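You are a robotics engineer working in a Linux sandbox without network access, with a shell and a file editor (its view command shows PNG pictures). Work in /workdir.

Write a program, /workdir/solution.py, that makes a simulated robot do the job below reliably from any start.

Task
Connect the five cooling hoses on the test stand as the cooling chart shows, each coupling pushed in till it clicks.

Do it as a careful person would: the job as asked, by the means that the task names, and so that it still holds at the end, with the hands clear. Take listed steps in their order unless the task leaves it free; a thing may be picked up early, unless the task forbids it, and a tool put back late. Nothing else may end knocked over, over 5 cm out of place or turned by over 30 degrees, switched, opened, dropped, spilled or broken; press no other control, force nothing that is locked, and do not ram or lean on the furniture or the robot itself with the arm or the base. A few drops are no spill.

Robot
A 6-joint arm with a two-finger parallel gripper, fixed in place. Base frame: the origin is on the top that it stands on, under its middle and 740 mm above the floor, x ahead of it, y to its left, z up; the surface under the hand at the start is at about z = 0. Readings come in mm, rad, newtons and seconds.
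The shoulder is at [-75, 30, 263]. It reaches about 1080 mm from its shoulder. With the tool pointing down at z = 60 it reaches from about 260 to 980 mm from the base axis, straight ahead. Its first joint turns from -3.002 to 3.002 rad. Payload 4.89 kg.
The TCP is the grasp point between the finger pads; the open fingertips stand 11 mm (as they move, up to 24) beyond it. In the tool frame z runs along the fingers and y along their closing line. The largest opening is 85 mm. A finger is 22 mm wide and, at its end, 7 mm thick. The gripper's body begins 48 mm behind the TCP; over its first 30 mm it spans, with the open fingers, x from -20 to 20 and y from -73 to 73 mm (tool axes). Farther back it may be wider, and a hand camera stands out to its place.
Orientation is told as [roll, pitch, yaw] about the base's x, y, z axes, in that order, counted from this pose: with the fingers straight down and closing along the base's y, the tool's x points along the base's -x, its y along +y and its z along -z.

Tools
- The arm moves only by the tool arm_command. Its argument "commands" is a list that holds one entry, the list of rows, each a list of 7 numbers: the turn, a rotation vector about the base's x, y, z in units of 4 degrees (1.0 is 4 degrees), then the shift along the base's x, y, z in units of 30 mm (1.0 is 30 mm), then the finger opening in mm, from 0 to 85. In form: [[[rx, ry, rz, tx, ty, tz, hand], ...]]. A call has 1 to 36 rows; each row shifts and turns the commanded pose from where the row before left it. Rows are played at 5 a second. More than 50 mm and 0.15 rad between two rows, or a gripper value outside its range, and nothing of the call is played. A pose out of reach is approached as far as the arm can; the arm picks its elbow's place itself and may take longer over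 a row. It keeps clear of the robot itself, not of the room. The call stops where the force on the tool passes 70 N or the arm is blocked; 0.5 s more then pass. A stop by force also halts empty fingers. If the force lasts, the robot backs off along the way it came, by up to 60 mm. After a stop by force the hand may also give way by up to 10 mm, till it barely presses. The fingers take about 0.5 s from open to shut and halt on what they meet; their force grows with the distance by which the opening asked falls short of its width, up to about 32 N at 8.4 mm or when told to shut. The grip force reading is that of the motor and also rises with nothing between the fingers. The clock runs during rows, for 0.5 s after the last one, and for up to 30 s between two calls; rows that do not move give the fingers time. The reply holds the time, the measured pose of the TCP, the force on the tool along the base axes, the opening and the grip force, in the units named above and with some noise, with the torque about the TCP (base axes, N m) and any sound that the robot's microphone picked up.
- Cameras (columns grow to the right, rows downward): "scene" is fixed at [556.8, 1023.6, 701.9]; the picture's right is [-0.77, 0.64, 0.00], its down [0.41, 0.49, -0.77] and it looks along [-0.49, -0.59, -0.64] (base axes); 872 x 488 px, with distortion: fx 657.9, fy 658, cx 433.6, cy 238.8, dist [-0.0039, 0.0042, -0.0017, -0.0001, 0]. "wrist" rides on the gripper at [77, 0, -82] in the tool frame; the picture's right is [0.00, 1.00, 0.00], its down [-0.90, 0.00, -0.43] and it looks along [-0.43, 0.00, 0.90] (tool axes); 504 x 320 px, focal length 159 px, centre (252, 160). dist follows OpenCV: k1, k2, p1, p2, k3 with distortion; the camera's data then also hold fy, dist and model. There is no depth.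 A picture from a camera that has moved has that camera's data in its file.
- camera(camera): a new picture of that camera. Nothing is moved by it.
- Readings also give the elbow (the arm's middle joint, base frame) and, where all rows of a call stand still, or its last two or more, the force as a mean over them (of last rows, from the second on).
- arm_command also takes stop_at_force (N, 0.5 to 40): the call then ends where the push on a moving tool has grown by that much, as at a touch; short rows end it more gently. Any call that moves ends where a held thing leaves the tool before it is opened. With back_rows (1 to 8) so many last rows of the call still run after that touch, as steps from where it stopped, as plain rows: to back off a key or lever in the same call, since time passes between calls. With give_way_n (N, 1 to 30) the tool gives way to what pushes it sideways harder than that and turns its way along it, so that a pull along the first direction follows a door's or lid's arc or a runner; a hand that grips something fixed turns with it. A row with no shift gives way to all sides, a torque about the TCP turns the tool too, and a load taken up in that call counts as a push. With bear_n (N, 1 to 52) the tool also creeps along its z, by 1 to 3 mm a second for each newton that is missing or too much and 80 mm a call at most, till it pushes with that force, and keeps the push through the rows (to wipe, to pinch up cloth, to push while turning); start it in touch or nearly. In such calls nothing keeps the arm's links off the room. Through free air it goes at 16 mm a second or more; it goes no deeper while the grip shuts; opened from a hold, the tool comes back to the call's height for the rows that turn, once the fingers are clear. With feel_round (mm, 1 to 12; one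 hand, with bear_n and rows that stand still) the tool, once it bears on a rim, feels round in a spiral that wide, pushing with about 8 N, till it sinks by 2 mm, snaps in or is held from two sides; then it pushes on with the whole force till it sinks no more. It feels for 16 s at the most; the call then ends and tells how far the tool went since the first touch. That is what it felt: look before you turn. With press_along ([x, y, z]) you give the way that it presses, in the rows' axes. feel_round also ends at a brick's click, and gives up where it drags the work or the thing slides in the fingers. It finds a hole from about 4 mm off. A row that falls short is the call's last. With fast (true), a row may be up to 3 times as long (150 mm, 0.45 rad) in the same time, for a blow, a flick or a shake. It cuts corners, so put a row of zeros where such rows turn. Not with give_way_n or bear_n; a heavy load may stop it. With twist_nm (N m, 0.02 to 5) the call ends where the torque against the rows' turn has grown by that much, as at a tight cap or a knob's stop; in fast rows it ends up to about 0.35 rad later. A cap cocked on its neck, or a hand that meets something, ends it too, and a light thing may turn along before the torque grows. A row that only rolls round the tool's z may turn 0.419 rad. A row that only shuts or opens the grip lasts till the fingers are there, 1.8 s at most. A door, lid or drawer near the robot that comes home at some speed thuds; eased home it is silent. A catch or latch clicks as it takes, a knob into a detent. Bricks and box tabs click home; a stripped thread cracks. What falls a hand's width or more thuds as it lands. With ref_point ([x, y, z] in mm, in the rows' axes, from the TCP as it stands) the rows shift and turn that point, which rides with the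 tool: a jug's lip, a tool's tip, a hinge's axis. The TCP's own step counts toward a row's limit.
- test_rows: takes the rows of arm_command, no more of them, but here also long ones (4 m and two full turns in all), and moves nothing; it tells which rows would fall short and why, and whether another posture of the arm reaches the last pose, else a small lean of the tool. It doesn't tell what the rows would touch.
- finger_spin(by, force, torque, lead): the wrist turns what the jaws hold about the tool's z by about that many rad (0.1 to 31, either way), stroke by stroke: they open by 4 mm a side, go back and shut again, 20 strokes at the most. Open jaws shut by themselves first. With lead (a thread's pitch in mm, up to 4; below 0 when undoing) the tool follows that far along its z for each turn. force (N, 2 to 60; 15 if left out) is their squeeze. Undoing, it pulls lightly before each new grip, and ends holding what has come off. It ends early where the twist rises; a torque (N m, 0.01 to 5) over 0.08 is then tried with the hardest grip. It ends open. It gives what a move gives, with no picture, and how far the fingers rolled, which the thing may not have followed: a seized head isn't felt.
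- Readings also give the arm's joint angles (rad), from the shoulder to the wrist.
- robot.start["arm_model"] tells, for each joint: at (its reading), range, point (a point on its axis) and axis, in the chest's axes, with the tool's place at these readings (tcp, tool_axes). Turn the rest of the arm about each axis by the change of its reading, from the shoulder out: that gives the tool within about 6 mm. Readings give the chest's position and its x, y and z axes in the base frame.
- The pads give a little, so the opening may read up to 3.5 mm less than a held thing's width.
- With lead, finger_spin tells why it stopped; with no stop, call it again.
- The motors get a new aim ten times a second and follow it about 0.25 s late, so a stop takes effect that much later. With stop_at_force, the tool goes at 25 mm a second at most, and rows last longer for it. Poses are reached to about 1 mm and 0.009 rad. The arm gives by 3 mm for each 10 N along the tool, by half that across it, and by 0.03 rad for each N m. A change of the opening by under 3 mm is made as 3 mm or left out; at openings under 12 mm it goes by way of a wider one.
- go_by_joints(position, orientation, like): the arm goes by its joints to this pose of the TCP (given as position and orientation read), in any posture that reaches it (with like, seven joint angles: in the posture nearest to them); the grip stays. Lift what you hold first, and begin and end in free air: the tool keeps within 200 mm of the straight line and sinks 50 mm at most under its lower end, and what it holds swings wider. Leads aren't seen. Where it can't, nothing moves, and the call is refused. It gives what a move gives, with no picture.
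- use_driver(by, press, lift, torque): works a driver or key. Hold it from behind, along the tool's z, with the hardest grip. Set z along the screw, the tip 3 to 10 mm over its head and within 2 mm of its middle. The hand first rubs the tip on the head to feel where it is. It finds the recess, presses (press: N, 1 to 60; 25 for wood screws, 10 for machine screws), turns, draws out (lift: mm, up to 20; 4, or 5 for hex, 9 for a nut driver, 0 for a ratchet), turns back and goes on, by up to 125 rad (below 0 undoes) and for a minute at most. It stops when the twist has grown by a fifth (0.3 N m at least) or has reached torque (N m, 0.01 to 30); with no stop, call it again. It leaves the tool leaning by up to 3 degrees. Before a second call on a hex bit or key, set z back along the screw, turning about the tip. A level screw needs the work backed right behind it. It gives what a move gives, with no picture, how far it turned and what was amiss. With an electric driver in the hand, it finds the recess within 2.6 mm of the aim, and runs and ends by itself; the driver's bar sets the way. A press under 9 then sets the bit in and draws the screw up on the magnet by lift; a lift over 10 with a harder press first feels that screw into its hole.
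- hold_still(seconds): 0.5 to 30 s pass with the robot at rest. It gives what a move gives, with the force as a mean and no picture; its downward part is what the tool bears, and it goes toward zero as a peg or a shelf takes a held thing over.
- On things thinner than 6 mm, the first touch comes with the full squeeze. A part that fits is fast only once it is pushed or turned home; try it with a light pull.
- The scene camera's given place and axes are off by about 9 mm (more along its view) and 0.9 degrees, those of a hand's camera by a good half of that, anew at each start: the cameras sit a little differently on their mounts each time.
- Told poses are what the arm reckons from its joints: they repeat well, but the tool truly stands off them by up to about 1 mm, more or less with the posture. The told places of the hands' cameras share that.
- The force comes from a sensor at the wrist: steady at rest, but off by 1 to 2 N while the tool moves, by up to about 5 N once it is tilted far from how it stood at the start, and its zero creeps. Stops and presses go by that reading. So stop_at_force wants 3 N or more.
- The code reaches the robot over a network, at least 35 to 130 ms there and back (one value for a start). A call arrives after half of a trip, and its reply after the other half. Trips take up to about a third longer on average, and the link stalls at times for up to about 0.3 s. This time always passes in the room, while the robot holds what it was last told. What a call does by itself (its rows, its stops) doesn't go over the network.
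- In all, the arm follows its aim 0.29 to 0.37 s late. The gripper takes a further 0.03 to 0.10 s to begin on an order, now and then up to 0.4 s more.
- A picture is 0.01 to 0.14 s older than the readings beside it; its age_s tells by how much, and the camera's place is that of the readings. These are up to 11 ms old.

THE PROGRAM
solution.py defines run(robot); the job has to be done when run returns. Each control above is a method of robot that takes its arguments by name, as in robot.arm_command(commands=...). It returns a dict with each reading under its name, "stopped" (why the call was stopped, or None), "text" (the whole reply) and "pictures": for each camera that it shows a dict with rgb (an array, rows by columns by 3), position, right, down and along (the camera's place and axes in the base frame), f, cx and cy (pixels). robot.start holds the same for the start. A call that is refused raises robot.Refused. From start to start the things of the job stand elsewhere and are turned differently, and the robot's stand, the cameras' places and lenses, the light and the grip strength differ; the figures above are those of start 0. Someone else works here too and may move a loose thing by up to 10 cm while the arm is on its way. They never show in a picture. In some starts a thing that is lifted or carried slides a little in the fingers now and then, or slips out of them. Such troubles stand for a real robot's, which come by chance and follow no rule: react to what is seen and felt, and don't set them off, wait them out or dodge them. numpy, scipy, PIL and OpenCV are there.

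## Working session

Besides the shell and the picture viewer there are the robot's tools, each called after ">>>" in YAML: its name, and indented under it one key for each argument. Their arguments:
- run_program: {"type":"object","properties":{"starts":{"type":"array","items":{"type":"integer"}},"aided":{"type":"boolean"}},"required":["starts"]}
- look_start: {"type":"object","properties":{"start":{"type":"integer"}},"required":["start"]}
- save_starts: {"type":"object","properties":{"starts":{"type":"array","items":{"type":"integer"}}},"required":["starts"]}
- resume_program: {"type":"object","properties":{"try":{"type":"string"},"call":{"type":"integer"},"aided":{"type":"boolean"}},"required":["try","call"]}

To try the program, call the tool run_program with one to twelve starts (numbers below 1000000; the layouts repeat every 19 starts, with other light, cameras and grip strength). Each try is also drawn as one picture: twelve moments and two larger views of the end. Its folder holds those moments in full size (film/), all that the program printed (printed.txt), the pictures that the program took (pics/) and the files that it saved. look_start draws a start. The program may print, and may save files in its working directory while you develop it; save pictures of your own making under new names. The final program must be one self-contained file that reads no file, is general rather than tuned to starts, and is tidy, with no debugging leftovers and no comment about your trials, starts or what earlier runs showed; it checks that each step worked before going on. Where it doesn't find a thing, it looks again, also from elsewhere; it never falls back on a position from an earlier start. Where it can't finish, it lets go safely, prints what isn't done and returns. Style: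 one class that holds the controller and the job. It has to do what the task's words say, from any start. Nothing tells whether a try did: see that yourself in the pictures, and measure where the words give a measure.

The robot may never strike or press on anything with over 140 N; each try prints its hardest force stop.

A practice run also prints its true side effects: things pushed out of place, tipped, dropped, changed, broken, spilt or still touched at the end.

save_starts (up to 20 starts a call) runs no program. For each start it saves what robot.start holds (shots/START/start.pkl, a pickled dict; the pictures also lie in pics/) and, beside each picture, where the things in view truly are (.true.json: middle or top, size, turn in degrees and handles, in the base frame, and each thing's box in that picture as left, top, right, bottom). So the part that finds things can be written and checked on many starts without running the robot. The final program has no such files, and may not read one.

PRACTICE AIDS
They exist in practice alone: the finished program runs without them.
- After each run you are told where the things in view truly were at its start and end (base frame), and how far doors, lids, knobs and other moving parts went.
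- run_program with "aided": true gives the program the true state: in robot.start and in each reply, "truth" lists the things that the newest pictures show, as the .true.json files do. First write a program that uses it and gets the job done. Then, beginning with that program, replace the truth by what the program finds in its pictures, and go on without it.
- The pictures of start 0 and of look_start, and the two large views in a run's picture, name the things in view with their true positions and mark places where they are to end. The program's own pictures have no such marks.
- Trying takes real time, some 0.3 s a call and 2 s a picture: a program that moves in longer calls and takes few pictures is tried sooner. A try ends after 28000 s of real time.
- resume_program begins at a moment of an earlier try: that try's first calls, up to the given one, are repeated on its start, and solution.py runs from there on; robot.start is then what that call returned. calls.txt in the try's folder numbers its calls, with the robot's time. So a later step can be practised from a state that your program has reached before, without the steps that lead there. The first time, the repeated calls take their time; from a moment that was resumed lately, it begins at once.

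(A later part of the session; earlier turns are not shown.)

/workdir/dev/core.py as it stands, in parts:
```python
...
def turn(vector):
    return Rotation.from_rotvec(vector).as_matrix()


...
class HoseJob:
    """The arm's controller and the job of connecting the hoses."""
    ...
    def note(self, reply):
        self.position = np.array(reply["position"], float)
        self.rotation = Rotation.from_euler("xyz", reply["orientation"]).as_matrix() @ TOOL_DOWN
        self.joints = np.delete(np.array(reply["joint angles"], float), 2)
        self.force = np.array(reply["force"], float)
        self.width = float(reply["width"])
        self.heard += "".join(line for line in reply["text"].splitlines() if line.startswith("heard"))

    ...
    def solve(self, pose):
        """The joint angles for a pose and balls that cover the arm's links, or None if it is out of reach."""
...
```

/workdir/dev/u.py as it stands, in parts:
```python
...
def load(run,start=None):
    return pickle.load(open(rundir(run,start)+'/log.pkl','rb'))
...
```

>>> run_program:
  starts: [38,41,42,44,45,46,48,51,52,54,55,56]
  aided: true

```text
start 38: the program ran to its end; ended at 5770 s after 12427 calls; force stops 0; side effects: none; picture: runs/013_start38/film.png
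truly, at the start (base frame, mm): blue hose middle [222.0, 350.0, 4.0]; blue coupling middle [323.0, 500.0, 7.0], turned 33.0 degrees; blue coupling middle [132.0, 191.0, 7.0], turned 55.0 degrees; yellow hose middle [137.0, 539.0, 4.0]; yellow coupling middle [246.0, 654.0, 7.0], turned 65.0 degrees; yellow coupling middle [30.0, 424.0, 7.0], turned 63.0 degrees; green hose middle [145.0, 294.0, 6.0]; green coupling middle [313.0, 359.0, 7.0], turned 106.0 degrees; green coupling middle [3.0, 184.0, 7.0], turned -43.0 degrees; white hose middle [-28.0, 470.0, 4.0]; white coupling middle [91.0, 556.0, 7.0], turned 119.0 degrees; white coupling middle [-148.0, 383.0, 7.0], turned 122.0 degrees; red hose middle [48.0, 465.0, 4.0]; red coupling middle [169.0, 602.0, 7.0], turned 56.0 degrees; red coupling middle [-72.0, 328.0, 7.0], turned 51.0 degrees
truly, at the end (base frame, mm): blue hose middle [132.0, 491.0, 34.0]; blue coupling middle [130.0, 323.0, 37.0], turned 31.0 degrees; blue coupling middle [227.0, 627.0, 8.0], turned 114.0 degrees; yellow hose middle [130.0, 455.0, 70.0]; yellow coupling middle [-4.0, 435.0, 10.0], turned -88.0 degrees; yellow coupling middle [214.0, 499.0, 56.0], turned 137.0 degrees; green hose middle [197.0, 372.0, 5.0]; green coupling middle [349.0, 472.0, 7.0], turned 120.0 degrees; white hose middle [41.0, 333.0, 134.0]; white coupling middle [52.0, 337.0, 55.0], turned 42.0 degrees; white coupling middle [15.0, 299.0, 57.0], turned 145.0 degrees; red hose middle [60.0, 337.0, 144.0]; red coupling middle [119.0, 403.0, 55.0], turned -22.0 degrees; red coupling middle [-14.0, 270.0, 58.0], turned 148.0 degrees
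Setback: the white coupling slipped out of the fingers
Setback: the red coupling slipped out of the fingers
Setback: found no coupling that can be taken
Setback: found no coupling that can be taken
Setback: found no coupling that can be taken
Setback: found no coupling that can be taken
Setback: the blue coupling did not click into WATER FLOW
Not connected: UPPER OUT, UPPER IN, LOWER OUT, WATER FLOW, INVERTER IN

start 41: the program ran to its end; ended at 729 s after 534 calls; force stops 0; side effects: none; picture: runs/013_start41/film.png
truly, at the start (base frame, mm): blue hose middle [359.0, -125.0, 4.0]; blue coupling middle [177.0, -128.0, 7.0], turned -173.0 degrees; blue coupling middle [542.0, -122.0, 7.0], turned -174.0 degrees; yellow hose middle [513.0, -386.0, 4.0]; yellow coupling middle [355.0, -384.0, 7.0], turned -148.0 degrees; yellow coupling middle [670.0, -388.0, 7.0], turned -148.0 degrees; green hose middle [453.0, -82.0, 4.0]; green coupling middle [270.0, -82.0, 7.0], turned -172.0 degrees; green coupling middle [635.0, -82.0, 7.0], turned -169.0 degrees; white hose middle [393.0, -344.0, 4.0]; white coupling middle [246.0, -355.0, 7.0], turned -86.0 degrees; white coupling middle [540.0, -333.0, 7.0], turned -83.0 degrees; red hose middle [495.0, -298.0, 4.0]; red coupling middle [313.0, -302.0, 7.0], turned -172.0 degrees; red coupling middle [678.0, -295.0, 7.0], turned -175.0 degrees
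truly, at the end (base frame, mm): blue hose middle [317.0, -197.0, 148.0]; blue coupling middle [243.0, -201.0, 55.0], turned 105.0 degrees; blue coupling middle [389.0, -201.0, 55.0], turned -90.0 degrees; yellow hose middle [254.0, -199.0, 138.0]; yellow coupling middle [201.0, -201.0, 55.0], turned 82.0 degrees; yellow coupling middle [295.0, -201.0, 55.0], turned -132.0 degrees; green hose middle [411.0, -192.0, 147.0]; green coupling middle [337.0, -201.0, 55.0], turned 66.0 degrees; green coupling middle [483.0, -201.0, 55.0], turned -81.0 degrees; white hose middle [559.0, -200.0, 134.0]; white coupling middle [525.0, -201.0, 55.0], turned 81.0 degrees; white coupling middle [577.0, -201.0, 55.0], turned -143.0 degrees; red hose middle [529.0, -195.0, 142.0]; red coupling middle [431.0, -201.0, 55.0], turned 81.0 degrees; red coupling middle [619.0, -201.0, 55.0], turned -69.0 degrees; cooling chart middle [497.0, 70.0, 133.0], turned -2.0 degrees
Setback: the white coupling slipped out of the fingers
All five hoses are connected.

start 42: the program ran to its end; ended at 862 s after 627 calls; force stops 0; side effects: none; picture: runs/013_start42/film.png
truly, at the start (base frame, mm): blue hose middle [407.0, -135.0, 4.0]; blue coupling middle [224.0, -138.0, 7.0], turned -173.0 degrees; blue coupling middle [589.0, -133.0, 7.0], turned -174.0 degrees; yellow hose middle [308.0, -357.0, 4.0]; yellow coupling middle [152.0, -342.0, 7.0], turned -153.0 degrees; yellow coupling middle [465.0, -372.0, 7.0], turned -153.0 degrees; green hose middle [481.0, -46.0, 4.0]; green coupling middle [304.0, 1.0, 7.0], turned 172.0 degrees; green coupling middle [657.0, -94.0, 7.0], turned 176.0 degrees; white hose middle [420.0, -335.0, 4.0]; white coupling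 middle [272.0, -336.0, 7.0], turned -89.0 degrees; white coupling middle [567.0, -334.0, 7.0], turned -87.0 degrees; red hose middle [336.0, -280.0, 4.0]; red coupling middle [154.0, -269.0, 7.0], turned -176.0 degrees; red coupling middle [518.0, -291.0, 7.0], turned -180.0 degrees; cooling chart middle [401.0, 158.0, 133.0], turned -1.0 degrees
truly, at the end (base frame, mm): blue hose middle [311.0, -203.0, 145.0]; blue coupling middle [243.0, -201.0, 55.0], turned 69.0 degrees; blue coupling middle [389.0, -201.0, 55.0], turned -150.0 degrees; yellow hose middle [248.0, -201.0, 138.0]; yellow coupling middle [201.0, -201.0, 55.0], turned 147.0 degrees; yellow coupling middle [295.0, -201.0, 55.0], turned -82.0 degrees; green hose middle [411.0, -189.0, 147.0]; green coupling middle [337.0, -200.0, 55.0], turned 71.0 degrees; green coupling middle [483.0, -201.0, 55.0], turned -82.0 degrees; white hose middle [547.0, -198.0, 135.0]; white coupling middle [525.0, -201.0, 55.0], turned 133.0 degrees; white coupling middle [577.0, -201.0, 55.0], turned -81.0 degrees; red hose middle [526.0, -194.0, 142.0]; red coupling middle [431.0, -201.0, 55.0], turned 66.0 degrees; red coupling middle [619.0, -201.0, 55.0], turned -73.0 degrees
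Setback: the blue coupling did not click into WATER FLOW
All five hoses are connected.

start 44: the program did not end by itself; ended at 4751 s after 12976 calls; force stops 0; side effects: none; picture: runs/013_start44/film.png
truly, at the start (base frame, mm): blue hose middle [238.0, 345.0, 4.0]; blue coupling middle [330.0, 502.0, 7.0], turned 61.0 degrees; blue coupling middle [146.0, 187.0, 7.0], turned 62.0 degrees; yellow hose middle [14.0, 435.0, 9.0]; yellow coupling middle [149.0, 516.0, 17.0], turned -58.0 degrees; yellow coupling middle [-126.0, 363.0, 7.0], turned 118.0 degrees; green hose middle [109.0, 296.0, 4.0]; green coupling middle [239.0, 424.0, 7.0], turned 55.0 degrees; green coupling middle [-32.0, 181.0, 7.0], turned 39.0 degrees; white hose middle [35.0, 509.0, 4.0]; white coupling middle [142.0, 610.0, 7.0], turned 50.0 degrees; white coupling middle [-73.0, 408.0, 7.0], turned 50.0 degrees; red hose middle [109.0, 513.0, 4.0]; red coupling middle [242.0, 633.0, 7.0], turned 13.0 degrees; red coupling middle [-7.0, 373.0, 7.0], turned 32.0 degrees
truly, at the end (base frame, mm): blue hose middle [237.0, 339.0, 4.0]; blue coupling middle [346.0, 484.0, 7.0], turned 55.0 degrees; blue coupling middle [102.0, 218.0, 7.0], turned 31.0 degrees; yellow hose middle [252.0, 532.0, 138.0]; yellow coupling middle [282.0, 566.0, 55.0], turned 82.0 degrees; yellow coupling middle [215.0, 499.0, 55.0], turned 79.0 degrees; green hose middle [99.0, 276.0, 9.0]; green coupling middle [235.0, 394.0, 7.0], turned -38.0 degrees; green coupling middle [-60.0, 190.0, 8.0], turned 121.0 degrees; white hose middle [34.0, 305.0, 134.0]; white coupling middle [52.0, 337.0, 55.0], turned -54.0 degrees; white coupling middle [15.0, 299.0, 55.0], turned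 101.0 degrees; red hose middle [52.0, 333.0, 142.0]; red coupling middle [119.0, 403.0, 55.0], turned -38.0 degrees; red coupling middle [-14.0, 270.0, 55.0], turned 154.0 degrees; cooling chart middle [447.0, 284.0, 133.0], turned -132.0 degrees
Setback: the red coupling slipped out of the fingers
Setback: no room for the hand before the blue coupling

start 45: the program ran to its end; ended at 657 s after 491 calls; force stops 0; side effects: none; picture: runs/013_start45/film.png
truly, at the start (base frame, mm): blue hose middle [406.0, -129.0, 4.0]; blue coupling middle [223.0, -132.0, 7.0], turned -173.0 degrees; blue coupling middle [588.0, -125.0, 7.0], turned -174.0 degrees; yellow hose middle [468.0, -286.0, 18.0]; yellow coupling middle [329.0, -225.0, 57.0], turned 150.0 degrees; yellow coupling middle [613.0, -342.0, 7.0], turned 164.0 degrees; green hose middle [505.0, -108.0, 4.0]; green coupling middle [323.0, -103.0, 7.0], turned -174.0 degrees; green coupling middle [688.0, -114.0, 7.0], turned -170.0 degrees; white hose middle [289.0, -306.0, 4.0]; white coupling middle [146.0, -271.0, 7.0], turned -157.0 degrees; white coupling middle [433.0, -339.0, 7.0], turned -160.0 degrees; red hose middle [391.0, -295.0, 8.0]; red coupling middle [226.0, -366.0, 8.0], turned 119.0 degrees; red coupling middle [570.0, -275.0, 7.0], turned -91.0 degrees; cooling chart middle [536.0, 109.0, 133.0], turned 4.0 degrees
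truly, at the end (base frame, mm): blue hose middle [316.0, -196.0, 148.0]; blue coupling middle [243.0, -201.0, 55.0], turned 108.0 degrees; blue coupling middle [389.0, -201.0, 55.0], turned -89.0 degrees; yellow hose middle [248.0, -201.0, 138.0]; yellow coupling middle [201.0, -201.0, 55.0], turned -160.0 degrees; yellow coupling middle [295.0, -201.0, 55.0], turned -140.0 degrees; green hose middle [411.0, -191.0, 148.0]; green coupling middle [337.0, -201.0, 55.0], turned 48.0 degrees; green coupling middle [483.0, -201.0, 55.0], turned -81.0 degrees; white hose middle [547.0, -201.0, 135.0]; white coupling middle [525.0, -201.0, 55.0], turned 147.0 degrees; white coupling middle [577.0, -201.0, 55.0], turned -82.0 degrees; red hose middle [528.0, -197.0, 141.0]; red coupling middle [431.0, -201.0, 55.0], turned 141.0 degrees; red coupling middle [619.0, -201.0, 55.0], turned -147.0 degrees
All five hoses are connected.

start 46: the program ran to its end; ended at 766 s after 554 calls; force stops 0; side effects: none; picture: runs/013_start46/film.png
truly, at the start (base frame, mm): blue hose middle [461.0, -73.0, 6.0]; blue coupling middle [290.0, -9.0, 7.0], turned 83.0 degrees; blue coupling middle [637.0, -118.0, 7.0], turned -143.0 degrees; yellow hose middle [383.0, -382.0, 4.0]; yellow coupling middle [226.0, -382.0, 7.0], turned -176.0 degrees; yellow coupling middle [541.0, -381.0, 7.0], turned -179.0 degrees; green hose middle [375.0, -90.0, 4.0]; green coupling middle [196.0, -122.0, 7.0], turned -157.0 degrees; green coupling middle [556.0, -90.0, 7.0], turned 119.0 degrees; white hose middle [413.0, -362.0, 6.0]; white coupling middle [269.0, -397.0, 8.0], turned 28.0 degrees; white coupling middle [558.0, -338.0, 7.0], turned -163.0 degrees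; red hose middle [338.0, -317.0, 4.0]; red coupling middle [161.0, -364.0, 7.0], turned -153.0 degrees; red coupling middle [516.0, -283.0, 7.0], turned -153.0 degrees
truly, at the end (base frame, mm): blue hose middle [316.0, -192.0, 148.0]; blue coupling middle [243.0, -201.0, 55.0], turned 82.0 degrees; blue coupling middle [389.0, -201.0, 55.0], turned -84.0 degrees; yellow hose middle [248.0, -198.0, 138.0]; yellow coupling middle [201.0, -201.0, 55.0], turned 146.0 degrees; yellow coupling middle [295.0, -201.0, 55.0], turned -82.0 degrees; green hose middle [411.0, -194.0, 148.0]; green coupling middle [337.0, -201.0, 55.0], turned 78.0 degrees; green coupling middle [483.0, -201.0, 55.0], turned -81.0 degrees; white hose middle [545.0, -204.0, 135.0]; white coupling middle [525.0, -201.0, 55.0], turned -47.0 degrees; white coupling middle [577.0, -201.0, 55.0], turned 99.0 degrees; red hose middle [529.0, -197.0, 142.0]; red coupling middle [431.0, -201.0, 55.0], turned 81.0 degrees; red coupling middle [619.0, -201.0, 55.0], turned -71.0 degrees; cooling chart middle [433.0, 77.0, 133.0], turned -8.0 degrees
Setback: the fingers did not close on the white coupling alone
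All five hoses are connected.

start 48: the program ran to its end; ended at 642 s after 492 calls; force stops 0; side effects: none; picture: runs/013_start48/film.png
truly, at the start (base frame, mm): blue hose middle [462.0, -129.0, 4.0]; blue coupling middle [280.0, -132.0, 7.0], turned -173.0 degrees; blue coupling middle [645.0, -125.0, 7.0], turned -174.0 degrees; yellow hose middle [545.0, -364.0, 7.0]; yellow coupling middle [395.0, -411.0, 7.0], turned -69.0 degrees; yellow coupling middle [695.0, -314.0, 7.0], turned 108.0 degrees; green hose middle [373.0, -65.0, 4.0]; green coupling middle [192.0, -43.0, 7.0], turned -179.0 degrees; green coupling middle [554.0, -87.0, 7.0], turned -176.0 degrees; white hose middle [435.0, -360.0, 4.0]; white coupling middle [291.0, -330.0, 7.0], turned -148.0 degrees; white coupling middle [571.0, -415.0, 7.0], turned -117.0 degrees; red hose middle [389.0, -315.0, 4.0]; red coupling middle [207.0, -301.0, 7.0], turned -179.0 degrees; red coupling middle [571.0, -312.0, 7.0], turned -162.0 degrees; cooling chart middle [490.0, 89.0, 133.0], turned 14.0 degrees
truly, at the end (base frame, mm): blue hose middle [317.0, -197.0, 148.0]; blue coupling middle [243.0, -201.0, 55.0], turned 107.0 degrees; blue coupling middle [389.0, -201.0, 55.0], turned -87.0 degrees; yellow hose middle [253.0, -201.0, 139.0]; yellow coupling middle [201.0, -201.0, 55.0], turned 24.0 degrees; yellow coupling middle [295.0, -202.0, 55.0], turned -63.0 degrees; green hose middle [411.0, -192.0, 148.0]; green coupling middle [337.0, -201.0, 55.0], turned 67.0 degrees; green coupling middle [483.0, -201.0, 55.0], turned -82.0 degrees; white hose middle [559.0, -200.0, 134.0]; white coupling middle [525.0, -201.0, 55.0], turned 81.0 degrees;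 white coupling middle [577.0, -201.0, 55.0], turned -140.0 degrees; red hose middle [530.0, -196.0, 142.0]; red coupling middle [431.0, -201.0, 55.0], turned 83.0 degrees; red coupling middle [619.0, -201.0, 55.0], turned -80.0 degrees; cooling chart middle [490.0, 89.0, 133.0], turned 14.0 degrees
All five hoses are connected.

start 51: the program ran to its end; ended at 925 s after 744 calls; force stops 0; side effects: none; picture: runs/013_start51/film.png
truly, at the start (base frame, mm): blue hose middle [427.0, -125.0, 4.0]; blue coupling middle [245.0, -130.0, 7.0], turned -172.0 degrees; blue coupling middle [610.0, -120.0, 7.0], turned -173.0 degrees; yellow hose middle [392.0, -379.0, 4.0]; yellow coupling middle [234.0, -387.0, 7.0], turned -145.0 degrees; yellow coupling middle [549.0, -371.0, 7.0], turned -144.0 degrees; green hose middle [427.0, -86.0, 4.0]; green coupling middle [244.0, -90.0, 7.0], turned -171.0 degrees; green coupling middle [609.0, -82.0, 7.0], turned -168.0 degrees; white hose middle [455.0, -335.0, 4.0]; white coupling middle [308.0, -334.0, 7.0], turned -91.0 degrees; white coupling middle [603.0, -337.0, 7.0], turned -88.0 degrees; red hose middle [454.0, -281.0, 4.0]; red coupling middle [272.0, -288.0, 7.0], turned -170.0 degrees; red coupling middle [637.0, -273.0, 7.0], turned -174.0 degrees; cooling chart middle [374.0, 96.0, 133.0], turned 13.0 degrees
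truly, at the end (base frame, mm): blue hose middle [299.0, -202.0, 140.0]; blue coupling middle [243.0, -202.0, 55.0], turned -105.0 degrees; blue coupling middle [389.0, -201.0, 55.0], turned -72.0 degrees; yellow hose middle [248.0, -202.0, 138.0]; yellow coupling middle [201.0, -201.0, 55.0], turned 146.0 degrees; yellow coupling middle [295.0, -201.0, 55.0], turned -82.0 degrees; green hose middle [411.0, -191.0, 147.0]; green coupling middle [337.0, -201.0, 55.0], turned 64.0 degrees; green coupling middle [483.0, -201.0, 55.0], turned -85.0 degrees; white hose middle [596.0, -240.0, 106.0]; white coupling middle [525.0, -201.0, 55.0], turned 82.0 degrees; white coupling middle [657.0, -301.0, 22.0], turned -140.0 degrees; red hose middle [529.0, -197.0, 143.0]; red coupling middle [431.0, -201.0, 55.0], turned 72.0 degrees; red coupling middle [619.0, -201.0, 55.0], turned -59.0 degrees; cooling chart middle [497.0, 42.0, 133.0], turned 25.0 degrees
Setback: the blue coupling slipped out of the fingers
Setback: no clear way to carry the blue hose
Setback: no clear way to carry the blue hose
Setback: no clear way to carry the blue hose
Setback: the blue coupling slipped out of the fingers
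Setback: no room for the hand before the white coupling
Setback: no room for the hand before the white coupling
Setback: no room for the hand before the white coupling
Setback: no room for the hand before the white coupling
Setback: no room for the hand before the white coupling
Setback: no room for the hand before the white coupling
Setback: no room for the hand before the white coupling
Not connected: METER IN

start 52: the program ran to its end; ended at 842 s after 630 calls; force stops 0; side effects: none; picture: runs/013_start52/film.png
truly, at the start (base frame, mm): blue hose middle [389.0, -84.0, 7.0]; blue coupling middle [212.0, -118.0, 7.0], turned -84.0 degrees; blue coupling middle [554.0, -9.0, 7.0], turned 120.0 degrees; yellow hose middle [319.0, -336.0, 4.0]; yellow coupling middle [163.0, -313.0, 7.0], turned -177.0 degrees; yellow coupling middle [475.0, -359.0, 7.0], turned -173.0 degrees; green hose middle [504.0, -111.0, 4.0]; green coupling middle [327.0, -70.0, 7.0], turned 169.0 degrees; green coupling middle [682.0, -153.0, 7.0], turned 170.0 degrees; white hose middle [413.0, -302.0, 5.0]; white coupling middle [266.0, -286.0, 8.0], turned 86.0 degrees; white coupling middle [555.0, -339.0, 7.0], turned -107.0 degrees; red hose middle [417.0, -284.0, 4.0]; red coupling middle [235.0, -273.0, 7.0], turned -178.0 degrees; red coupling middle [599.0, -294.0, 7.0], turned 176.0 degrees; green leaf spring middle [-136.0, -335.0, 44.0], turned 90.0 degrees
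truly, at the end (base frame, mm): blue hose middle [315.0, -195.0, 148.0]; blue coupling middle [243.0, -201.0, 55.0], turned 27.0 degrees; blue coupling middle [389.0, -201.0, 55.0], turned -21.0 degrees; yellow hose middle [253.0, -199.0, 138.0]; yellow coupling middle [201.0, -201.0, 55.0], turned 91.0 degrees; yellow coupling middle [295.0, -201.0, 55.0], turned -138.0 degrees; green hose middle [411.0, -195.0, 148.0]; green coupling middle [337.0, -201.0, 55.0], turned 42.0 degrees; green coupling middle [483.0, -201.0, 55.0], turned -84.0 degrees; white hose middle [548.0, -201.0, 135.0]; white coupling middle [525.0, -201.0, 55.0], turned -166.0 degrees; white coupling middle [577.0, -201.0, 55.0], turned -142.0 degrees; red hose middle [525.0, -197.0, 142.0]; red coupling middle [431.0, -201.0, 55.0], turned 94.0 degrees; red coupling middle [619.0, -201.0, 55.0], turned -81.0 degrees
Setback: the green coupling slipped out of the fingers
Setback: no room to take the green coupling
All five hoses are connected.

start 54: the program ran to its end; ended at 831 s after 583 calls; force stops 0; side effects: none; picture: runs/013_start54/film.png
truly, at the start (base frame, mm): blue hose middle [511.0, -52.0, 5.0]; blue coupling middle [330.0, -64.0, 7.0], turned 99.0 degrees; blue coupling middle [693.0, -66.0, 7.0], turned -96.0 degrees; yellow hose middle [337.0, -312.0, 4.0]; yellow coupling middle [186.0, -355.0, 7.0], turned 148.0 degrees; yellow coupling middle [487.0, -270.0, 7.0], turned -83.0 degrees; green hose middle [463.0, -115.0, 4.0]; green coupling middle [281.0, -102.0, 7.0], turned -171.0 degrees; green coupling middle [645.0, -130.0, 7.0], turned -180.0 degrees; white hose middle [510.0, -308.0, 4.0]; white coupling middle [376.0, -369.0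, 7.0], turned -132.0 degrees; white coupling middle [651.0, -269.0, 7.0], turned 165.0 degrees; red hose middle [408.0, -300.0, 8.0]; red coupling middle [228.0, -277.0, 7.0], turned -20.0 degrees; red coupling middle [585.0, -344.0, 8.0], turned -18.0 degrees; cooling chart middle [482.0, 55.0, 133.0], turned -4.0 degrees
truly, at the end (base frame, mm): blue hose middle [320.0, -197.0, 147.0]; blue coupling middle [243.0, -201.0, 55.0], turned 137.0 degrees; blue coupling middle [389.0, -201.0, 55.0], turned -121.0 degrees; yellow hose middle [254.0, -197.0, 138.0]; yellow coupling middle [201.0, -201.0, 55.0], turned 81.0 degrees; yellow coupling middle [295.0, -201.0, 55.0], turned -130.0 degrees; green hose middle [409.0, -192.0, 147.0]; green coupling middle [337.0, -201.0, 55.0], turned 139.0 degrees; green coupling middle [483.0, -201.0, 55.0], turned -90.0 degrees; white hose middle [559.0, -201.0, 135.0]; white coupling middle [525.0, -201.0, 55.0], turned 82.0 degrees; white coupling middle [577.0, -201.0, 55.0], turned -144.0 degrees; red hose middle [526.0, -196.0, 143.0]; red coupling middle [431.0, -201.0, 56.0], turned 97.0 degrees; red coupling middle [619.0, -201.0, 55.0], turned -82.0 degrees; cooling chart middle [482.0, 55.0, 133.0], turned -4.0 degrees
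All five hoses are connected.

start 55: the program ran to its end; ended at 770 s after 562 calls; force stops 0; side effects: none; picture: runs/013_start55/film.png
truly, at the start (base frame, mm): blue hose middle [395.0, -119.0, 4.0]; blue coupling middle [213.0, -122.0, 7.0], turned -173.0 degrees; blue coupling middle [578.0, -116.0, 7.0], turned -174.0 degrees; yellow hose middle [377.0, -376.0, 4.0]; yellow coupling middle [219.0, -370.0, 7.0], turned -150.0 degrees; yellow coupling middle [534.0, -382.0, 7.0], turned -149.0 degrees; green hose middle [393.0, -52.0, 4.0]; green coupling middle [211.0, -37.0, 7.0], turned -177.0 degrees; green coupling middle [575.0, -67.0, 7.0], turned -173.0 degrees; white hose middle [494.0, -359.0, 4.0]; white coupling middle [347.0, -347.0, 7.0], turned -94.0 degrees; white coupling middle [641.0, -372.0, 7.0], turned -92.0 degrees; red hose middle [437.0, -300.0, 4.0]; red coupling middle [256.0, -276.0, 7.0], turned 180.0 degrees; red coupling middle [618.0, -325.0, 7.0], turned 176.0 degrees; cooling chart middle [410.0, 114.0, 133.0], turned 2.0 degrees
truly, at the end (base frame, mm): blue hose middle [316.0, -197.0, 148.0]; blue coupling middle [243.0, -201.0, 55.0], turned 91.0 degrees; blue coupling middle [389.0, -201.0, 55.0], turned -86.0 degrees; yellow hose middle [254.0, -199.0, 138.0]; yellow coupling middle [201.0, -201.0, 55.0], turned 82.0 degrees; yellow coupling middle [295.0, -201.0, 55.0], turned -131.0 degrees; green hose middle [411.0, -193.0, 148.0]; green coupling middle [337.0, -201.0, 55.0], turned 64.0 degrees; green coupling middle [483.0, -201.0, 55.0], turned -81.0 degrees; white hose middle [547.0, -199.0, 135.0]; white coupling middle [525.0, -201.0, 55.0], turned 145.0 degrees; white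 coupling middle [577.0, -201.0, 55.0], turned -81.0 degrees; red hose middle [526.0, -195.0, 143.0]; red coupling middle [431.0, -201.0, 55.0], turned 73.0 degrees; red coupling middle [619.0, -201.0, 55.0], turned -81.0 degrees; cooling chart middle [441.0, 108.0, 133.0], turned 0.0 degrees
Setback: the white coupling slipped out of the fingers
All five hoses are connected.

start 56: the program ran to its end; ended at 912 s after 641 calls; force stops 0; side effects: none; picture: runs/013_start56/film.png
truly, at the start (base frame, mm): blue hose middle [436.0, -82.0, 4.0]; blue coupling middle [258.0, -42.0, 7.0], turned 173.0 degrees; blue coupling middle [614.0, -122.0, 7.0], turned 173.0 degrees; yellow hose middle [409.0, -380.0, 4.0]; yellow coupling middle [252.0, -372.0, 7.0], turned -150.0 degrees; yellow coupling middle [567.0, -388.0, 7.0], turned -150.0 degrees; green hose middle [369.0, -136.0, 4.0]; green coupling middle [187.0, -132.0, 7.0], turned -174.0 degrees; green coupling middle [552.0, -141.0, 7.0], turned -170.0 degrees; white hose middle [334.0, -351.0, 4.0]; white coupling middle [187.0, -358.0, 7.0], turned -86.0 degrees; white coupling middle [482.0, -343.0, 7.0], turned -84.0 degrees; red hose middle [416.0, -316.0, 4.0]; red coupling middle [233.0, -314.0, 7.0], turned -173.0 degrees; red coupling middle [598.0, -317.0, 7.0], turned -177.0 degrees; cooling chart middle [476.0, 110.0, 133.0], turned 5.0 degrees
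truly, at the end (base frame, mm): blue hose middle [316.0, -193.0, 148.0]; blue coupling middle [243.0, -201.0, 55.0], turned 84.0 degrees; blue coupling middle [389.0, -201.0, 56.0], turned -86.0 degrees; yellow hose middle [254.0, -197.0, 138.0]; yellow coupling middle [201.0, -201.0, 55.0], turned 82.0 degrees; yellow coupling middle [295.0, -201.0, 55.0], turned -136.0 degrees; green hose middle [411.0, -193.0, 148.0]; green coupling middle [337.0, -201.0, 55.0], turned 79.0 degrees; green coupling middle [483.0, -201.0, 55.0], turned -81.0 degrees; white hose middle [558.0, -203.0, 134.0]; white coupling middle [525.0, -201.0, 55.0], turned 82.0 degrees; white coupling middle [577.0, -201.0, 55.0], turned -140.0 degrees; red hose middle [535.0, -201.0, 140.0]; red coupling middle [432.0, -201.0, 55.0], turned 81.0 degrees; red coupling middle [619.0, -201.0, 55.0], turned 135.0 degrees
Setback: the yellow coupling slipped out of the fingers
Setback: the red coupling slipped out of the fingers
All five hoses are connected.
```

```bash
cd /workdir; export PYTHONPATH=dev:$PYTHONPATH; cp solution.py dev/sol_013.py; cut -c1-200 runs/013_start51/dbg.txt | grep -v -E " (hover|in|taken|close) " | head -60; ls runs/013_start44; cut -c1-220 runs/013_start38/dbg.txt | grep -v -E " (hover|in|taken|close) " | head -60
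```

```text
[4|6] room [398.86   7.48   0.23] -56.91 
[11|14] chart held 3.3 [ 2.7 -2.4  4.3] [30.    0.26 -0.3 ] 
[13|16] chart slid 2.7 [ 4.2 -1.9  2. ] [-41.49  58.58   1.91] 
[18|22] room [401.28   8.57   0.21] -57.15 
[25|30] chart held 2.7 [ 2.8 -1.2  2.1] [30.    0.26 -0.29] 
[27|31] chart slid 2.7 [ 4.6 -1.4  2.5] [-37.71  50.36   0.21] 
[32|38] room [403.28  11.07   0.17] -52.07 
[39|46] chart held 2.7 [5.8 0.7 3.2] [30.    0.26 -0.23] 
[41|47] chart slid 2.7 [ 2.2 -1.6  0.1] [-38.89  45.14   0.51] 
[45] !! the upper arm leant on something, up to 13 N
[48] !! the upper arm leant on something, up to 8 N
[67|80] bearings [ 201.29 -201.62    0.  ] 45.54 [523.96 -48.47   0.44] {'blue': [1, 4], 'yellow': [0, 2], 'green': [3, 6], 'white': [7, 8], 'red': [5, 9]} 
[93|100] ends g0.77@397,119,7 b0.68@395,80,7 w0.65@388,-136,8 w0.63@120,-133,8 y0.61@335,-171,8 g0.61@68,72,7 r0.61@84,-86,7 b0.57@59,58,7 r0.56@422,-72,7 y0.53@47,-185,8 -10.71 ('green', ([398., 119.
[137|172] ends g0.58@138,-73,27 0.91 ('green', ([138., -73.,  27.]), 'grasp') 
[192|232] ends r0.68@422,-73,8 w0.65@388,-136,8 b0.64@395,80,7 r0.64@85,-87,8 y0.63@335,-171,8 w0.61@120,-133,8 b0.54@58,58,7 y0.52@47,-185,8 -9.49 ('blue', ([396.,  81.,   7.]), 'grasp') 
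[213|284] rim -0.28 ['-0.2/8', '-0.1/16'] 
[218|290] rim -0.28 ['-0.3/8', '-0.3/16'] 
[223|296] rim -0.04 ['0.0/8', '0.1/16'] 
[228|302] rim -0.28 ['-0.3/8', '-0.3/15'] 
[233|308] rim -0.05 ['0.1/8', '0.2/16'] 
[238|314] rim -0.17 ['-0.2/8', '-0.2/16'] 
[243|320] rim -0.31 ['-0.2/8', '-0.1/15'] 
[268|344] ends b0.64@34,-91,31 1.01 ('blue', ([ 35., -91.,  31.]), 'grasp') 
[286|368] FAULT blue 1 11 14 [ 40. -91. 107.] 4.8 
[288|369] SETBACK the blue coupling slipped out of the fingers 
[302|383] ends b0.63@41,-169,21 9.53 ('blue', ([  41., -169.,   21.]), 'grasp') 
[313|396] SETBACK no clear way to carry the blue hose 
[333] !! the upper arm leant on something, up to 5 N
[336|408] ends b0.62@41,-170,20 15.46 ('blue', ([  42., -170.,   21.]), 'grasp') 
[347|424] SETBACK no clear way to carry the blue hose 
[358|434] ends b0.60@41,-169,20 20.2 ('blue', ([  42., -170.,   21.]), 'grasp') 
[369|450] SETBACK no clear way to carry the blue hose 
[380|460] ends b0.62@41,-170,20 25.35 ('blue', ([  42., -171.,   21.]), 'grasp') 
[398|488] FAULT blue 1 2 29 [  41. -166.   91.] 0.0 
[400|489] SETBACK the blue coupling slipped out of the fingers 
[413|500] ends b0.61@58,-169,20 4.17 ('blue', ([  58., -169.,   21.]), 'grasp') 
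[465|564] ends r0.69@421,-73,8 w0.64@120,-133,8 r0.63@85,-87,8 w0.63@388,-136,8 y0.63@335,-171,8 y0.48@49,-200,8 0.34 ('yellow', ([ 336., -171.,    8.]), 'grasp') 
[510|641] ends y0.60@-19,-110,33 0.66 ('yellow', ([ -20., -111.,   33.]), 'grasp') 
[555|689] ends r0.69@422,-73,8 w0.64@388,-136,8 r0.63@85,-87,8 w0.61@120,-133,8 1.94 ('red', ([ 85., -88.,   9.]), 'grasp') 
[596|755] ends r0.75@368,-80,25 1.25 ('red', ([369., -81.,  26.]), 'grasp') 
[641|806] ends w0.65@388,-136,8 w0.60@120,-133,8 4.34 ('white', ([ 120., -134.,    9.]), 'grasp') 
[680|868] ends w0.67@454,-95,33 4.72 ('white', ([455., -96.,  34.]), 'grasp') 
[681|868] SETBACK no room for the hand before the white coupling 
[689|875] ends w0.64@454,-96,34 9.74 ('white', ([454., -97.,  35.]), 'grasp') 
[690|875] SETBACK no room for the hand before the white coupling 
[698|883] ends w0.65@454,-96,33 14.74 ('white', ([454., -96.,  34.]), 'grasp') 
[699|883] SETBACK no room for the hand before the white coupling 
[707|891] ends w0.64@454,-96,34 19.73 ('white', ([454., -96.,  34.]), 'grasp') 
[708|891] SETBACK no room for the hand before the white coupling 
[716|898] ends w0.65@454,-96,34 24.72 ('white', ([454., -96.,  34.]), 'grasp') 
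[717|898] SETBACK no room for the hand before the white coupling 
[725|907] ends w0.65@454,-95,33 29.74 ('white', ([454., -96.,  34.]), 'grasp') 
[726|907] SETBACK no room for the hand before the white coupling 
[734|915] ends w0.64@454,-95,33 34.72 ('white', ([454., -96.,  34.]), 'grasp') 
[735|915] SETBACK no room for the hand before the white coupling 
calls.txt
film
film.png
pics
printed.txt
solution.py
[25|35] bearings [281.58 565.32   0.  ] 45.49 [369.51 388.5    3.82] {'blue': [1, 4], 'yellow': [0, 2], 'green': [3, 6], 'white': [7, 8], 'red': [5, 9]} 
[53|56] ends g0.69@134,161,7 w0.67@419,-173,8 r0.65@405,-82,7 g0.64@453,71,6 b0.63@29,76,7 y0.61@-25,-87,7 b0.60@357,155,7 w0.58@153,-130,7 y0.56@265,-78,7 r0.38@66,-100,7 -4.68 ('green', ([134., 161.,   7.]), 'push') 
[59|96] pushed green 0.0 [ 1.   -2.76  0.93] 
[117|119] ends g0.69@439,71,6 g0.69@106,110,7 w0.68@419,-173,8 r0.65@405,-82,7 b0.63@24,76,7 b0.60@353,152,7 y0.60@-25,-87,7 w0.59@153,-130,7 y0.54@265,-78,7 r0.38@66,-99,7 -1.72 ('green', ([106., 111.,   8.]), 'push') 
[123|176] pushed green 0.0 [-0.37  0.18 -0.11] 
[174|202] ends w0.67@419,-173,8 g0.67@78,118,7 r0.64@405,-82,7 g0.62@414,72,7 y0.61@-25,-87,7 b0.60@24,76,7 b0.60@353,152,7 w0.60@153,-130,7 y0.56@265,-78,7 r0.39@67,-99,7 4.34 ('white', ([ 419., -173.,    8.]), 'grasp')
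[215|303] ends w0.63@249,-102,34 4.75 ('white', ([ 249., -103.,   34.]), 'grasp') 
[233|326] FAULT white 1 8 9 [320. -89. 111.] 4.5 
[235|327] SETBACK the white coupling slipped out of the fingers 
[249|341] ends w0.68@238,-150,31 4.91 ('white', ([ 239., -150.,   31.]), 'grasp') 
[304|405] ends g0.69@79,118,7 r0.63@405,-82,7 b0.61@24,76,7 g0.60@413,72,7 y0.58@265,-79,7 b0.57@353,152,7 y0.54@-24,-87,7 r0.45@66,-101,8 6.1 ('red', ([406., -83.,   7.]), 'grasp') 
[321|482] FAULT red 2 3 6 [401. -87.  47.] 0.0 
[323|482] SETBACK the red coupling slipped out of the fingers 
[354|511] ends g0.67@78,118,7 r0.63@406,-92,7 b0.62@24,76,7 y0.61@265,-79,7 g0.58@414,72,7 b0.56@353,152,7 y0.55@-24,-87,7 r0.45@67,-102,8 6.8 ('red', ([406., -92.,   8.]), 'grasp') 
[396|615] ends r0.72@273,-88,31 1.18 ('red', ([273., -89.,  32.]), 'grasp') 
[461|680] ends g0.64@78,118,7 y0.62@265,-79,7 b0.61@24,76,7 g0.59@413,71,7 b0.57@353,152,7 y0.55@-24,-87,7 6.47 ('yellow', ([265., -79.,   7.]), 'push') 
[468|750] pushed yellow 0.0 [ 0.25 -1.14  0.08] 
[498|778] ends g0.67@78,118,7 g0.64@414,71,7 b0.61@24,76,7 y0.60@263,-99,7 b0.55@353,152,7 y0.54@-24,-87,7 0.93 ('yellow', ([ 264., -100.,    8.]), 'grasp') 
[537|872] ends y0.69@-7,-119,33 0.73 ('yellow', ([  -7., -120.,   34.]), 'grasp') 
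[612|937] ends g0.62@79,118,7 b0.57@24,75,7 g0.56@413,72,8 b0.55@353,152,7 15.67 ('green', ([ 79., 119.,   7.]), 'push') 
[618|1039] pushed green 0.0 [0.01 0.28 0.04] 
[660|1069] ends g0.72@50,124,7 g0.69@385,75,7 b0.59@25,76,7 b0.55@353,152,7 17.16 ('blue', ([25., 76.,  7.]), 'push') 
[666|1134] pushed blue 0.0 [-0.09  0.59  0.32] 
[713|1161] ends g0.71@50,124,7 g0.69@385,75,7 b0.63@271,125,7 b0.55@-61,64,7 11.86 ('blue', ([-62.,  65.,   7.]), 'push') 
[719|1249] pushed blue 0.0 [ 0.24 -0.24  0.37] 
[763|1278] ends g0.71@386,75,7 g0.71@50,124,7 b0.62@271,125,7 b0.55@-62,87,7 9.76 ('green', ([386.,  75.,   8.]), 'push') 
[770|1355] pushed green 0.0 [-8.08 10.19  3.41] 
[821|1388] ends g0.73@53,139,7 b0.62@272,125,7 g0.59@387,83,7 b0.53@-62,87,7 19.29 ('green', ([ 54., 139.,   8.]), 'push') 
[827|1451] pushed green 0.0 [1.03 0.03 0.25] 
[834] !! heard: thud
[1024|1499] ends g0.74@389,97,7 g0.68@50,120,7 b0.67@272,125,7 b0.56@-63,87,6 15.13 ('green', ([389.,  98.,   8.]), 'push') 
[1040|1576] pushed green 0.0 [ 7.33 -8.63  0.68] 
[4628|1616] ends g0.67@50,118,7 b0.66@272,125,7 g0.57@388,88,7 b0.56@-62,87,6 inf None 
[4700|2410] ends g0.72@49,118,6 g0.55@387,88,7 b0.54@-63,87,6 b0.50@271,125,6 27.94 ('blue', ([272., 126.,   7.]), 'push') 
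[4706|2476] pushed blue 0.0 [0.95 0.42 0.18] 
[4770|2521] ends g0.74@50,118,7 b0.61@300,133,7 g0.56@387,88,7 b0.56@-34,87,6 16.48 ('green', ([ 50., 118.,   7.]), 'push') 
[4776|2596] pushed green 0.0 [-0.57 -0.24  0.04] 
[4835|2638] ends g0.71@53,137,7 b0.61@300,133,7 b0.57@-34,87,6 g0.55@387,88,7 40.08 ('green', ([ 53., 137.,   7.]), 'push') 
[4841|2715] pushed green 0.0 [-0.83 -0.92  0.93] 
[7570|2755] ends g0.70@358,90,7 g0.65@23,143,6 b0.64@301,133,6 b0.59@-34,86,6 inf None 
[7646|3446] ends g0.71@358,90,7 g0.69@23,143,7 b0.65@301,133,6 b0.58@-34,87,6 43.13 ('green', ([ 24., 144.,   7.]), 'push') 
[7652|3518] pushed green 0.0 [-0.12 -0.84 -0.05] 
[7707|3562] ends g0.71@21,124,6 g0.71@358,90,7 b0.66@301,133,6 b0.59@-34,87,6 33.47 ('green', ([358.,  91.,   7.]), 'push') 
[7713|3622] pushed green 0.0 [ 0.99 -0.28 -0.41] 
[10039|3661] ends g0.68@359,112,7 b0.64@301,133,7 g0.63@21,123,7 b0.62@-34,87,6 inf None 
[11647|4130] ends b0.64@301,133,6 b0.59@-34,86,6 inf None 
[11698|4489] ends b0.69@301,133,6 b0.62@-33,87,7 52.07 ('blue', ([301., 133.,   7.]), 'push') 
[11705|4542] pushed blue 0.0 [ 1.47 -0.05 -1.01] 
[11739|4588] ends b0.69@303,88,7 b0.59@-32,87,6 0.17 ('blue', ([304.,  88.,   7.]), 'grasp') 
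[11823|4697] rim -7.31 ['-7.3/10', '-7.2/20'] 
[11828|4703] rim -7.36 ['-7.3/10', '-7.4/19'] 
[11833|4709] rim -7.23 ['-7.2/10', '-7.2/19'] 
[11838|4715] rim -7.55 ['-7.6/10', '-7.6/19'] 
[11843|4721] rim -7.11 ['-7.1/10', '-7.1/18'] 
[11848|4727] rim -7.59 ['-7.6/10', '-7.5/18'] 
[11853|4732] rim -7.29 ['-7.2/9', '-7.3/18'] 
[11858|4738] rim -7.8 ['-7.9/10', '-7.9/19'] 
[11863|4744] rim -7.58 ['-7.5/10', '-7.5/19'] 
[11868|4750] rim -7.28 ['-7.4/10', '-7.3/18'] 
[11873|4756] rim -7.92 ['-8.0/10', '-8.0/20'] 
```

View /workdir/runs/013_start51/film.png

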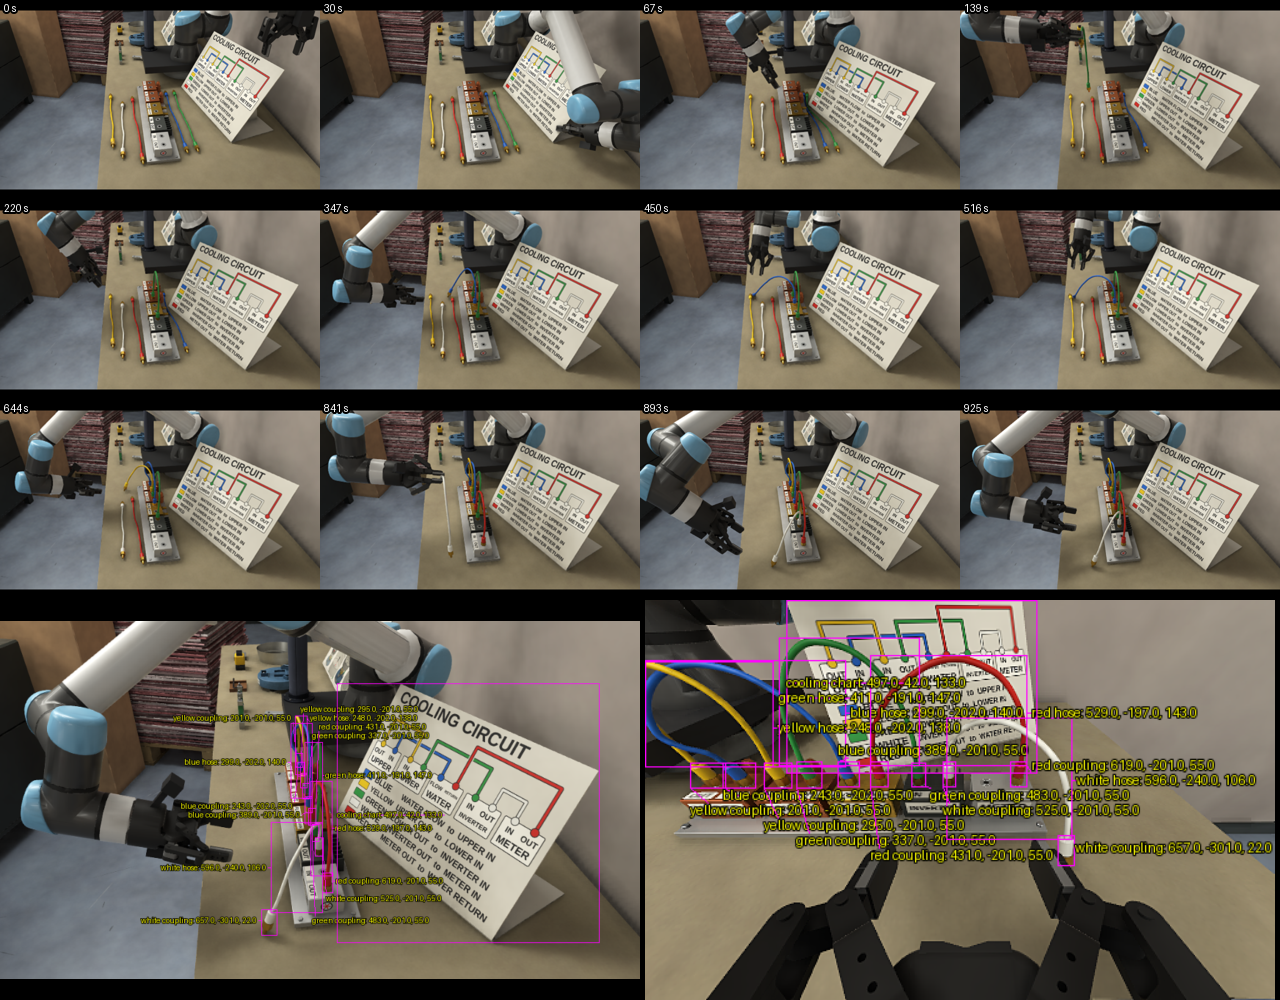

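```bash
cd /workdir; export PYTHONPATH=dev:$PYTHONPATH; ls -la runs/013_start38 runs/013_start44 | head -30; tail -3 runs/013_start44/calls.txt | cut -c1-200; cat runs/013_start44/printed.txt | tail; for s in 38 44 51 41; do awk '{print $2,$3}' runs/013_start$s/calls.txt | sed 's/[0-9.]* //' | cut -c1-12 | sort | uniq -c | sort -rn | head -4; done; head -5 runs/013_start44/calls.txt | cut -c1-200
```

```text
runs/013_start38:
total 279096
drwxr-xr-x  4 agent agent      4096 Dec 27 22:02 .
drwxr-xr-x 67 agent agent      4096 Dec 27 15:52 ..
-rw-r--r--  1 agent agent    299204 Jan  1  1970 calls.txt
-rw-r--r--  1 agent agent     10518 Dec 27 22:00 dbg.txt
drwxr-xr-x  2 agent agent      4096 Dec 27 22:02 film
-rw-r--r--  1 agent agent   1515378 Jan  1  1970 film.png
-rw-r--r--  1 agent agent 283801371 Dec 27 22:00 log.pkl
drwxr-xr-x  2 agent agent     36864 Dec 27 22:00 pics
-rw-r--r--  1 agent agent       416 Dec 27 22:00 printed.txt
-rw-r--r--  1 agent agent    101451 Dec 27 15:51 solution.py

runs/013_start44:
total 2048
drwxr-xr-x  4 agent agent    4096 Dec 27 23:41 .
drwxr-xr-x 67 agent agent    4096 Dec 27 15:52 ..
-rw-r--r--  1 agent agent  312569 Jan  1  1970 calls.txt
drwxr-xr-x  2 agent agent    4096 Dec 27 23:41 film
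-rw-r--r--  1 agent agent 1635329 Jan  1  1970 film.png
drwxr-xr-x  2 agent agent   20480 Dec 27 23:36 pics
-rw-r--r--  1 agent agent     108 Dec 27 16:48 printed.txt
-rw-r--r--  1 agent agent  101451 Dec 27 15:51 solution.py
12974 4750.1 s test_rows
12975 4750.4 s test_rows
12976 4750.7 s test_rows
Setback: the red coupling slipped out of the fingers
Setback: no room for the hand before the blue coupling
  12427 s
  12976 s
    744 s
    534 s
1 0.1 s camera
2 3.6 s test_rows
3 9.4 s arm_command
4 9.5 s camera
5 12.6 s test_rows
```

```bash
cd /workdir; export PYTHONPATH=dev:$PYTHONPATH; python3 - <<'E'
from u import *
import re
from collections import Counter
L=load(13,38)
print(Counter(o['_call'] for o in L))
C=Counter(re.sub(r'-?[\d.]+(, )?','#',o['text']).replace('##','#')[:260] for o in L if o['_call']=='test_rows')
C2=Counter()
for k,v in C.items(): C2[re.sub('#+','#',k)]+=v
for k,v in C2.most_common(12): print(v,repr(k))
for n in (900,1100,2000,3000,4000,5000,8000): print(n,repr(L[n]['text'][:500]))
E
```

```text
Counter({'test_rows': 11282, 'arm_command': 749, 'camera': 396, 'start': 1})
10337 "would fall short: row # (row #: the arm would meet the robot's body; short by # mm and # rad; another posture of the arm reaches the last pose)"
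817 'every row is in reach'
128 "would fall short: row # (row #: the arm would meet the robot's body; short by # mm and # rad; no clear posture reaches the last pose from here; it does with the tool turned by [#] rad about the base axes)"
900 "would fall short: row 15, 16, 17, 18, 19, 20, 21, 22, 23, 24, 25, 26, 27, 28 (row 15: the arm would meet the robot's body; short by 55.0 mm and 0.349 rad; another posture of the arm reaches the last pose)"
1100 "would fall short: row 11, 12, 13, 15, 16, 17, 18 (row 11: the arm would meet the robot's body; short by 38.0 mm and 0.035 rad; no clear posture reaches the last pose from here; it does with the tool turned by [-0.262, 0.349, -0.297] rad about the base axes)"
2000 "would fall short: row 2, 3, 4, 5, 6, 7 (row 2: the arm would meet the robot's body; short by 16.0 mm and 0.0 rad; another posture of the arm reaches the last pose)"
3000 "would fall short: row 2, 3, 4, 5, 6, 7 (row 2: the arm would meet the robot's body; short by 16.0 mm and 0.0 rad; another posture of the arm reaches the last pose)"
4000 "would fall short: row 4, 5, 6, 7, 8, 9, 10, 11, 12, 13, 14, 15, 16, 17, 18, 19 (row 4: the arm would meet the robot's body; short by 32.0 mm and 0.0 rad; another posture of the arm reaches the last pose)"
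5000 "would fall short: row 2, 3 (row 2: the arm would meet the robot's body; short by 15.0 mm and 0.0 rad; another posture of the arm reaches the last pose)"
8000 "would fall short: row 4, 5, 6, 7, 8, 9, 10, 11, 12, 13, 14, 15, 16, 17, 18, 19, 20, 21, 22, 23, 24, 25 (row 4: the arm would meet the robot's body; short by 32.0 mm and 0.0 rad; another posture of the arm reaches the last pose)"
```

```bash
cd /workdir; export PYTHONPATH=dev:$PYTHONPATH; cat > dev/body.py <<'E'
from u import *
from core import *
import re,glob
np.set_printoptions(precision=2, suppress=True, linewidth=200)
out=[]
for run,st in [(13,38),(11,0),(11,6),(13,51),(13,42),(13,56),(13,52),(13,46),(12,20),(12,23),(12,21),(10,0)]:
    try: L=load(run,st)
    except Exception as e: print(run,st,e); continue
    j=HoseJob(Record(start=L[0])); seen=set(); nb=0
    for o in L:
        if o['_call']!='test_rows': continue
        j.note(o['_last']); p,R=j.position,j.rotation
        m=re.search(r'short: row ([\d, ]*\d) \(row (\d+): ([^;]*); short by ([\d.]+) mm and ([\d.]+)',o['text'])
        bad=int(m[2]) if m else 99
        for k,r in enumerate(o['_args']['commands'][0],1):
            p=p+np.array(r[3:6])*30; R=turn(np.radians(np.array(r[:3])*4))@R
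            if k>bad: break
            key=(k==bad,*np.round(p/8),*np.round(R[:,2]*10))
            if key in seen: continue
            seen.add(key); so=j.solve((p,R))
            if so is not None: out.append(dict(run=run,st=st,n=o['_n'],bad=k==bad,why=m[3] if k==bad else '',short=float(m[4]) if k==bad else 0,q=so[0],links=so[1],p=p,R=R,w=r[6])); nb+=k==bad
    print(run,st,len(seen),nb,j.arm.shoulder)
    del L
pickle.dump(out,open('dev/body.pkl','wb'))
from collections import Counter
print(Counter(o['why'] for o in out))
E
python3 dev/body.py
```

```text
13 38 5960 231 [ 60.   -0.1 263. ]
11 0 1367 24 [ 60.   -0.1 263. ]
11 6 2468 100 [ 59.9   0.1 263. ]
13 51 1588 11 [ 60.   -0.1 262.8]
13 42 1477 4 [ 60.1   0.1 263. ]
13 56 1547 4 [ 60.    0.  263.3]
13 52 1472 1 [ 59.9   0.  263.1]
13 46 1383 2 [ 60.    0.1 263.1]
12 20 1228 1 [ 60.   -0.1 263.1]
12 23 1361 4 [ 59.8   0.  263.1]
12 21 1249 2 [ 60.    0.1 262.8]
10 0 2448 53 [ 60.   -0.1 263. ]
Counter({'': 23098, "the arm would meet the robot's body": 437})
```

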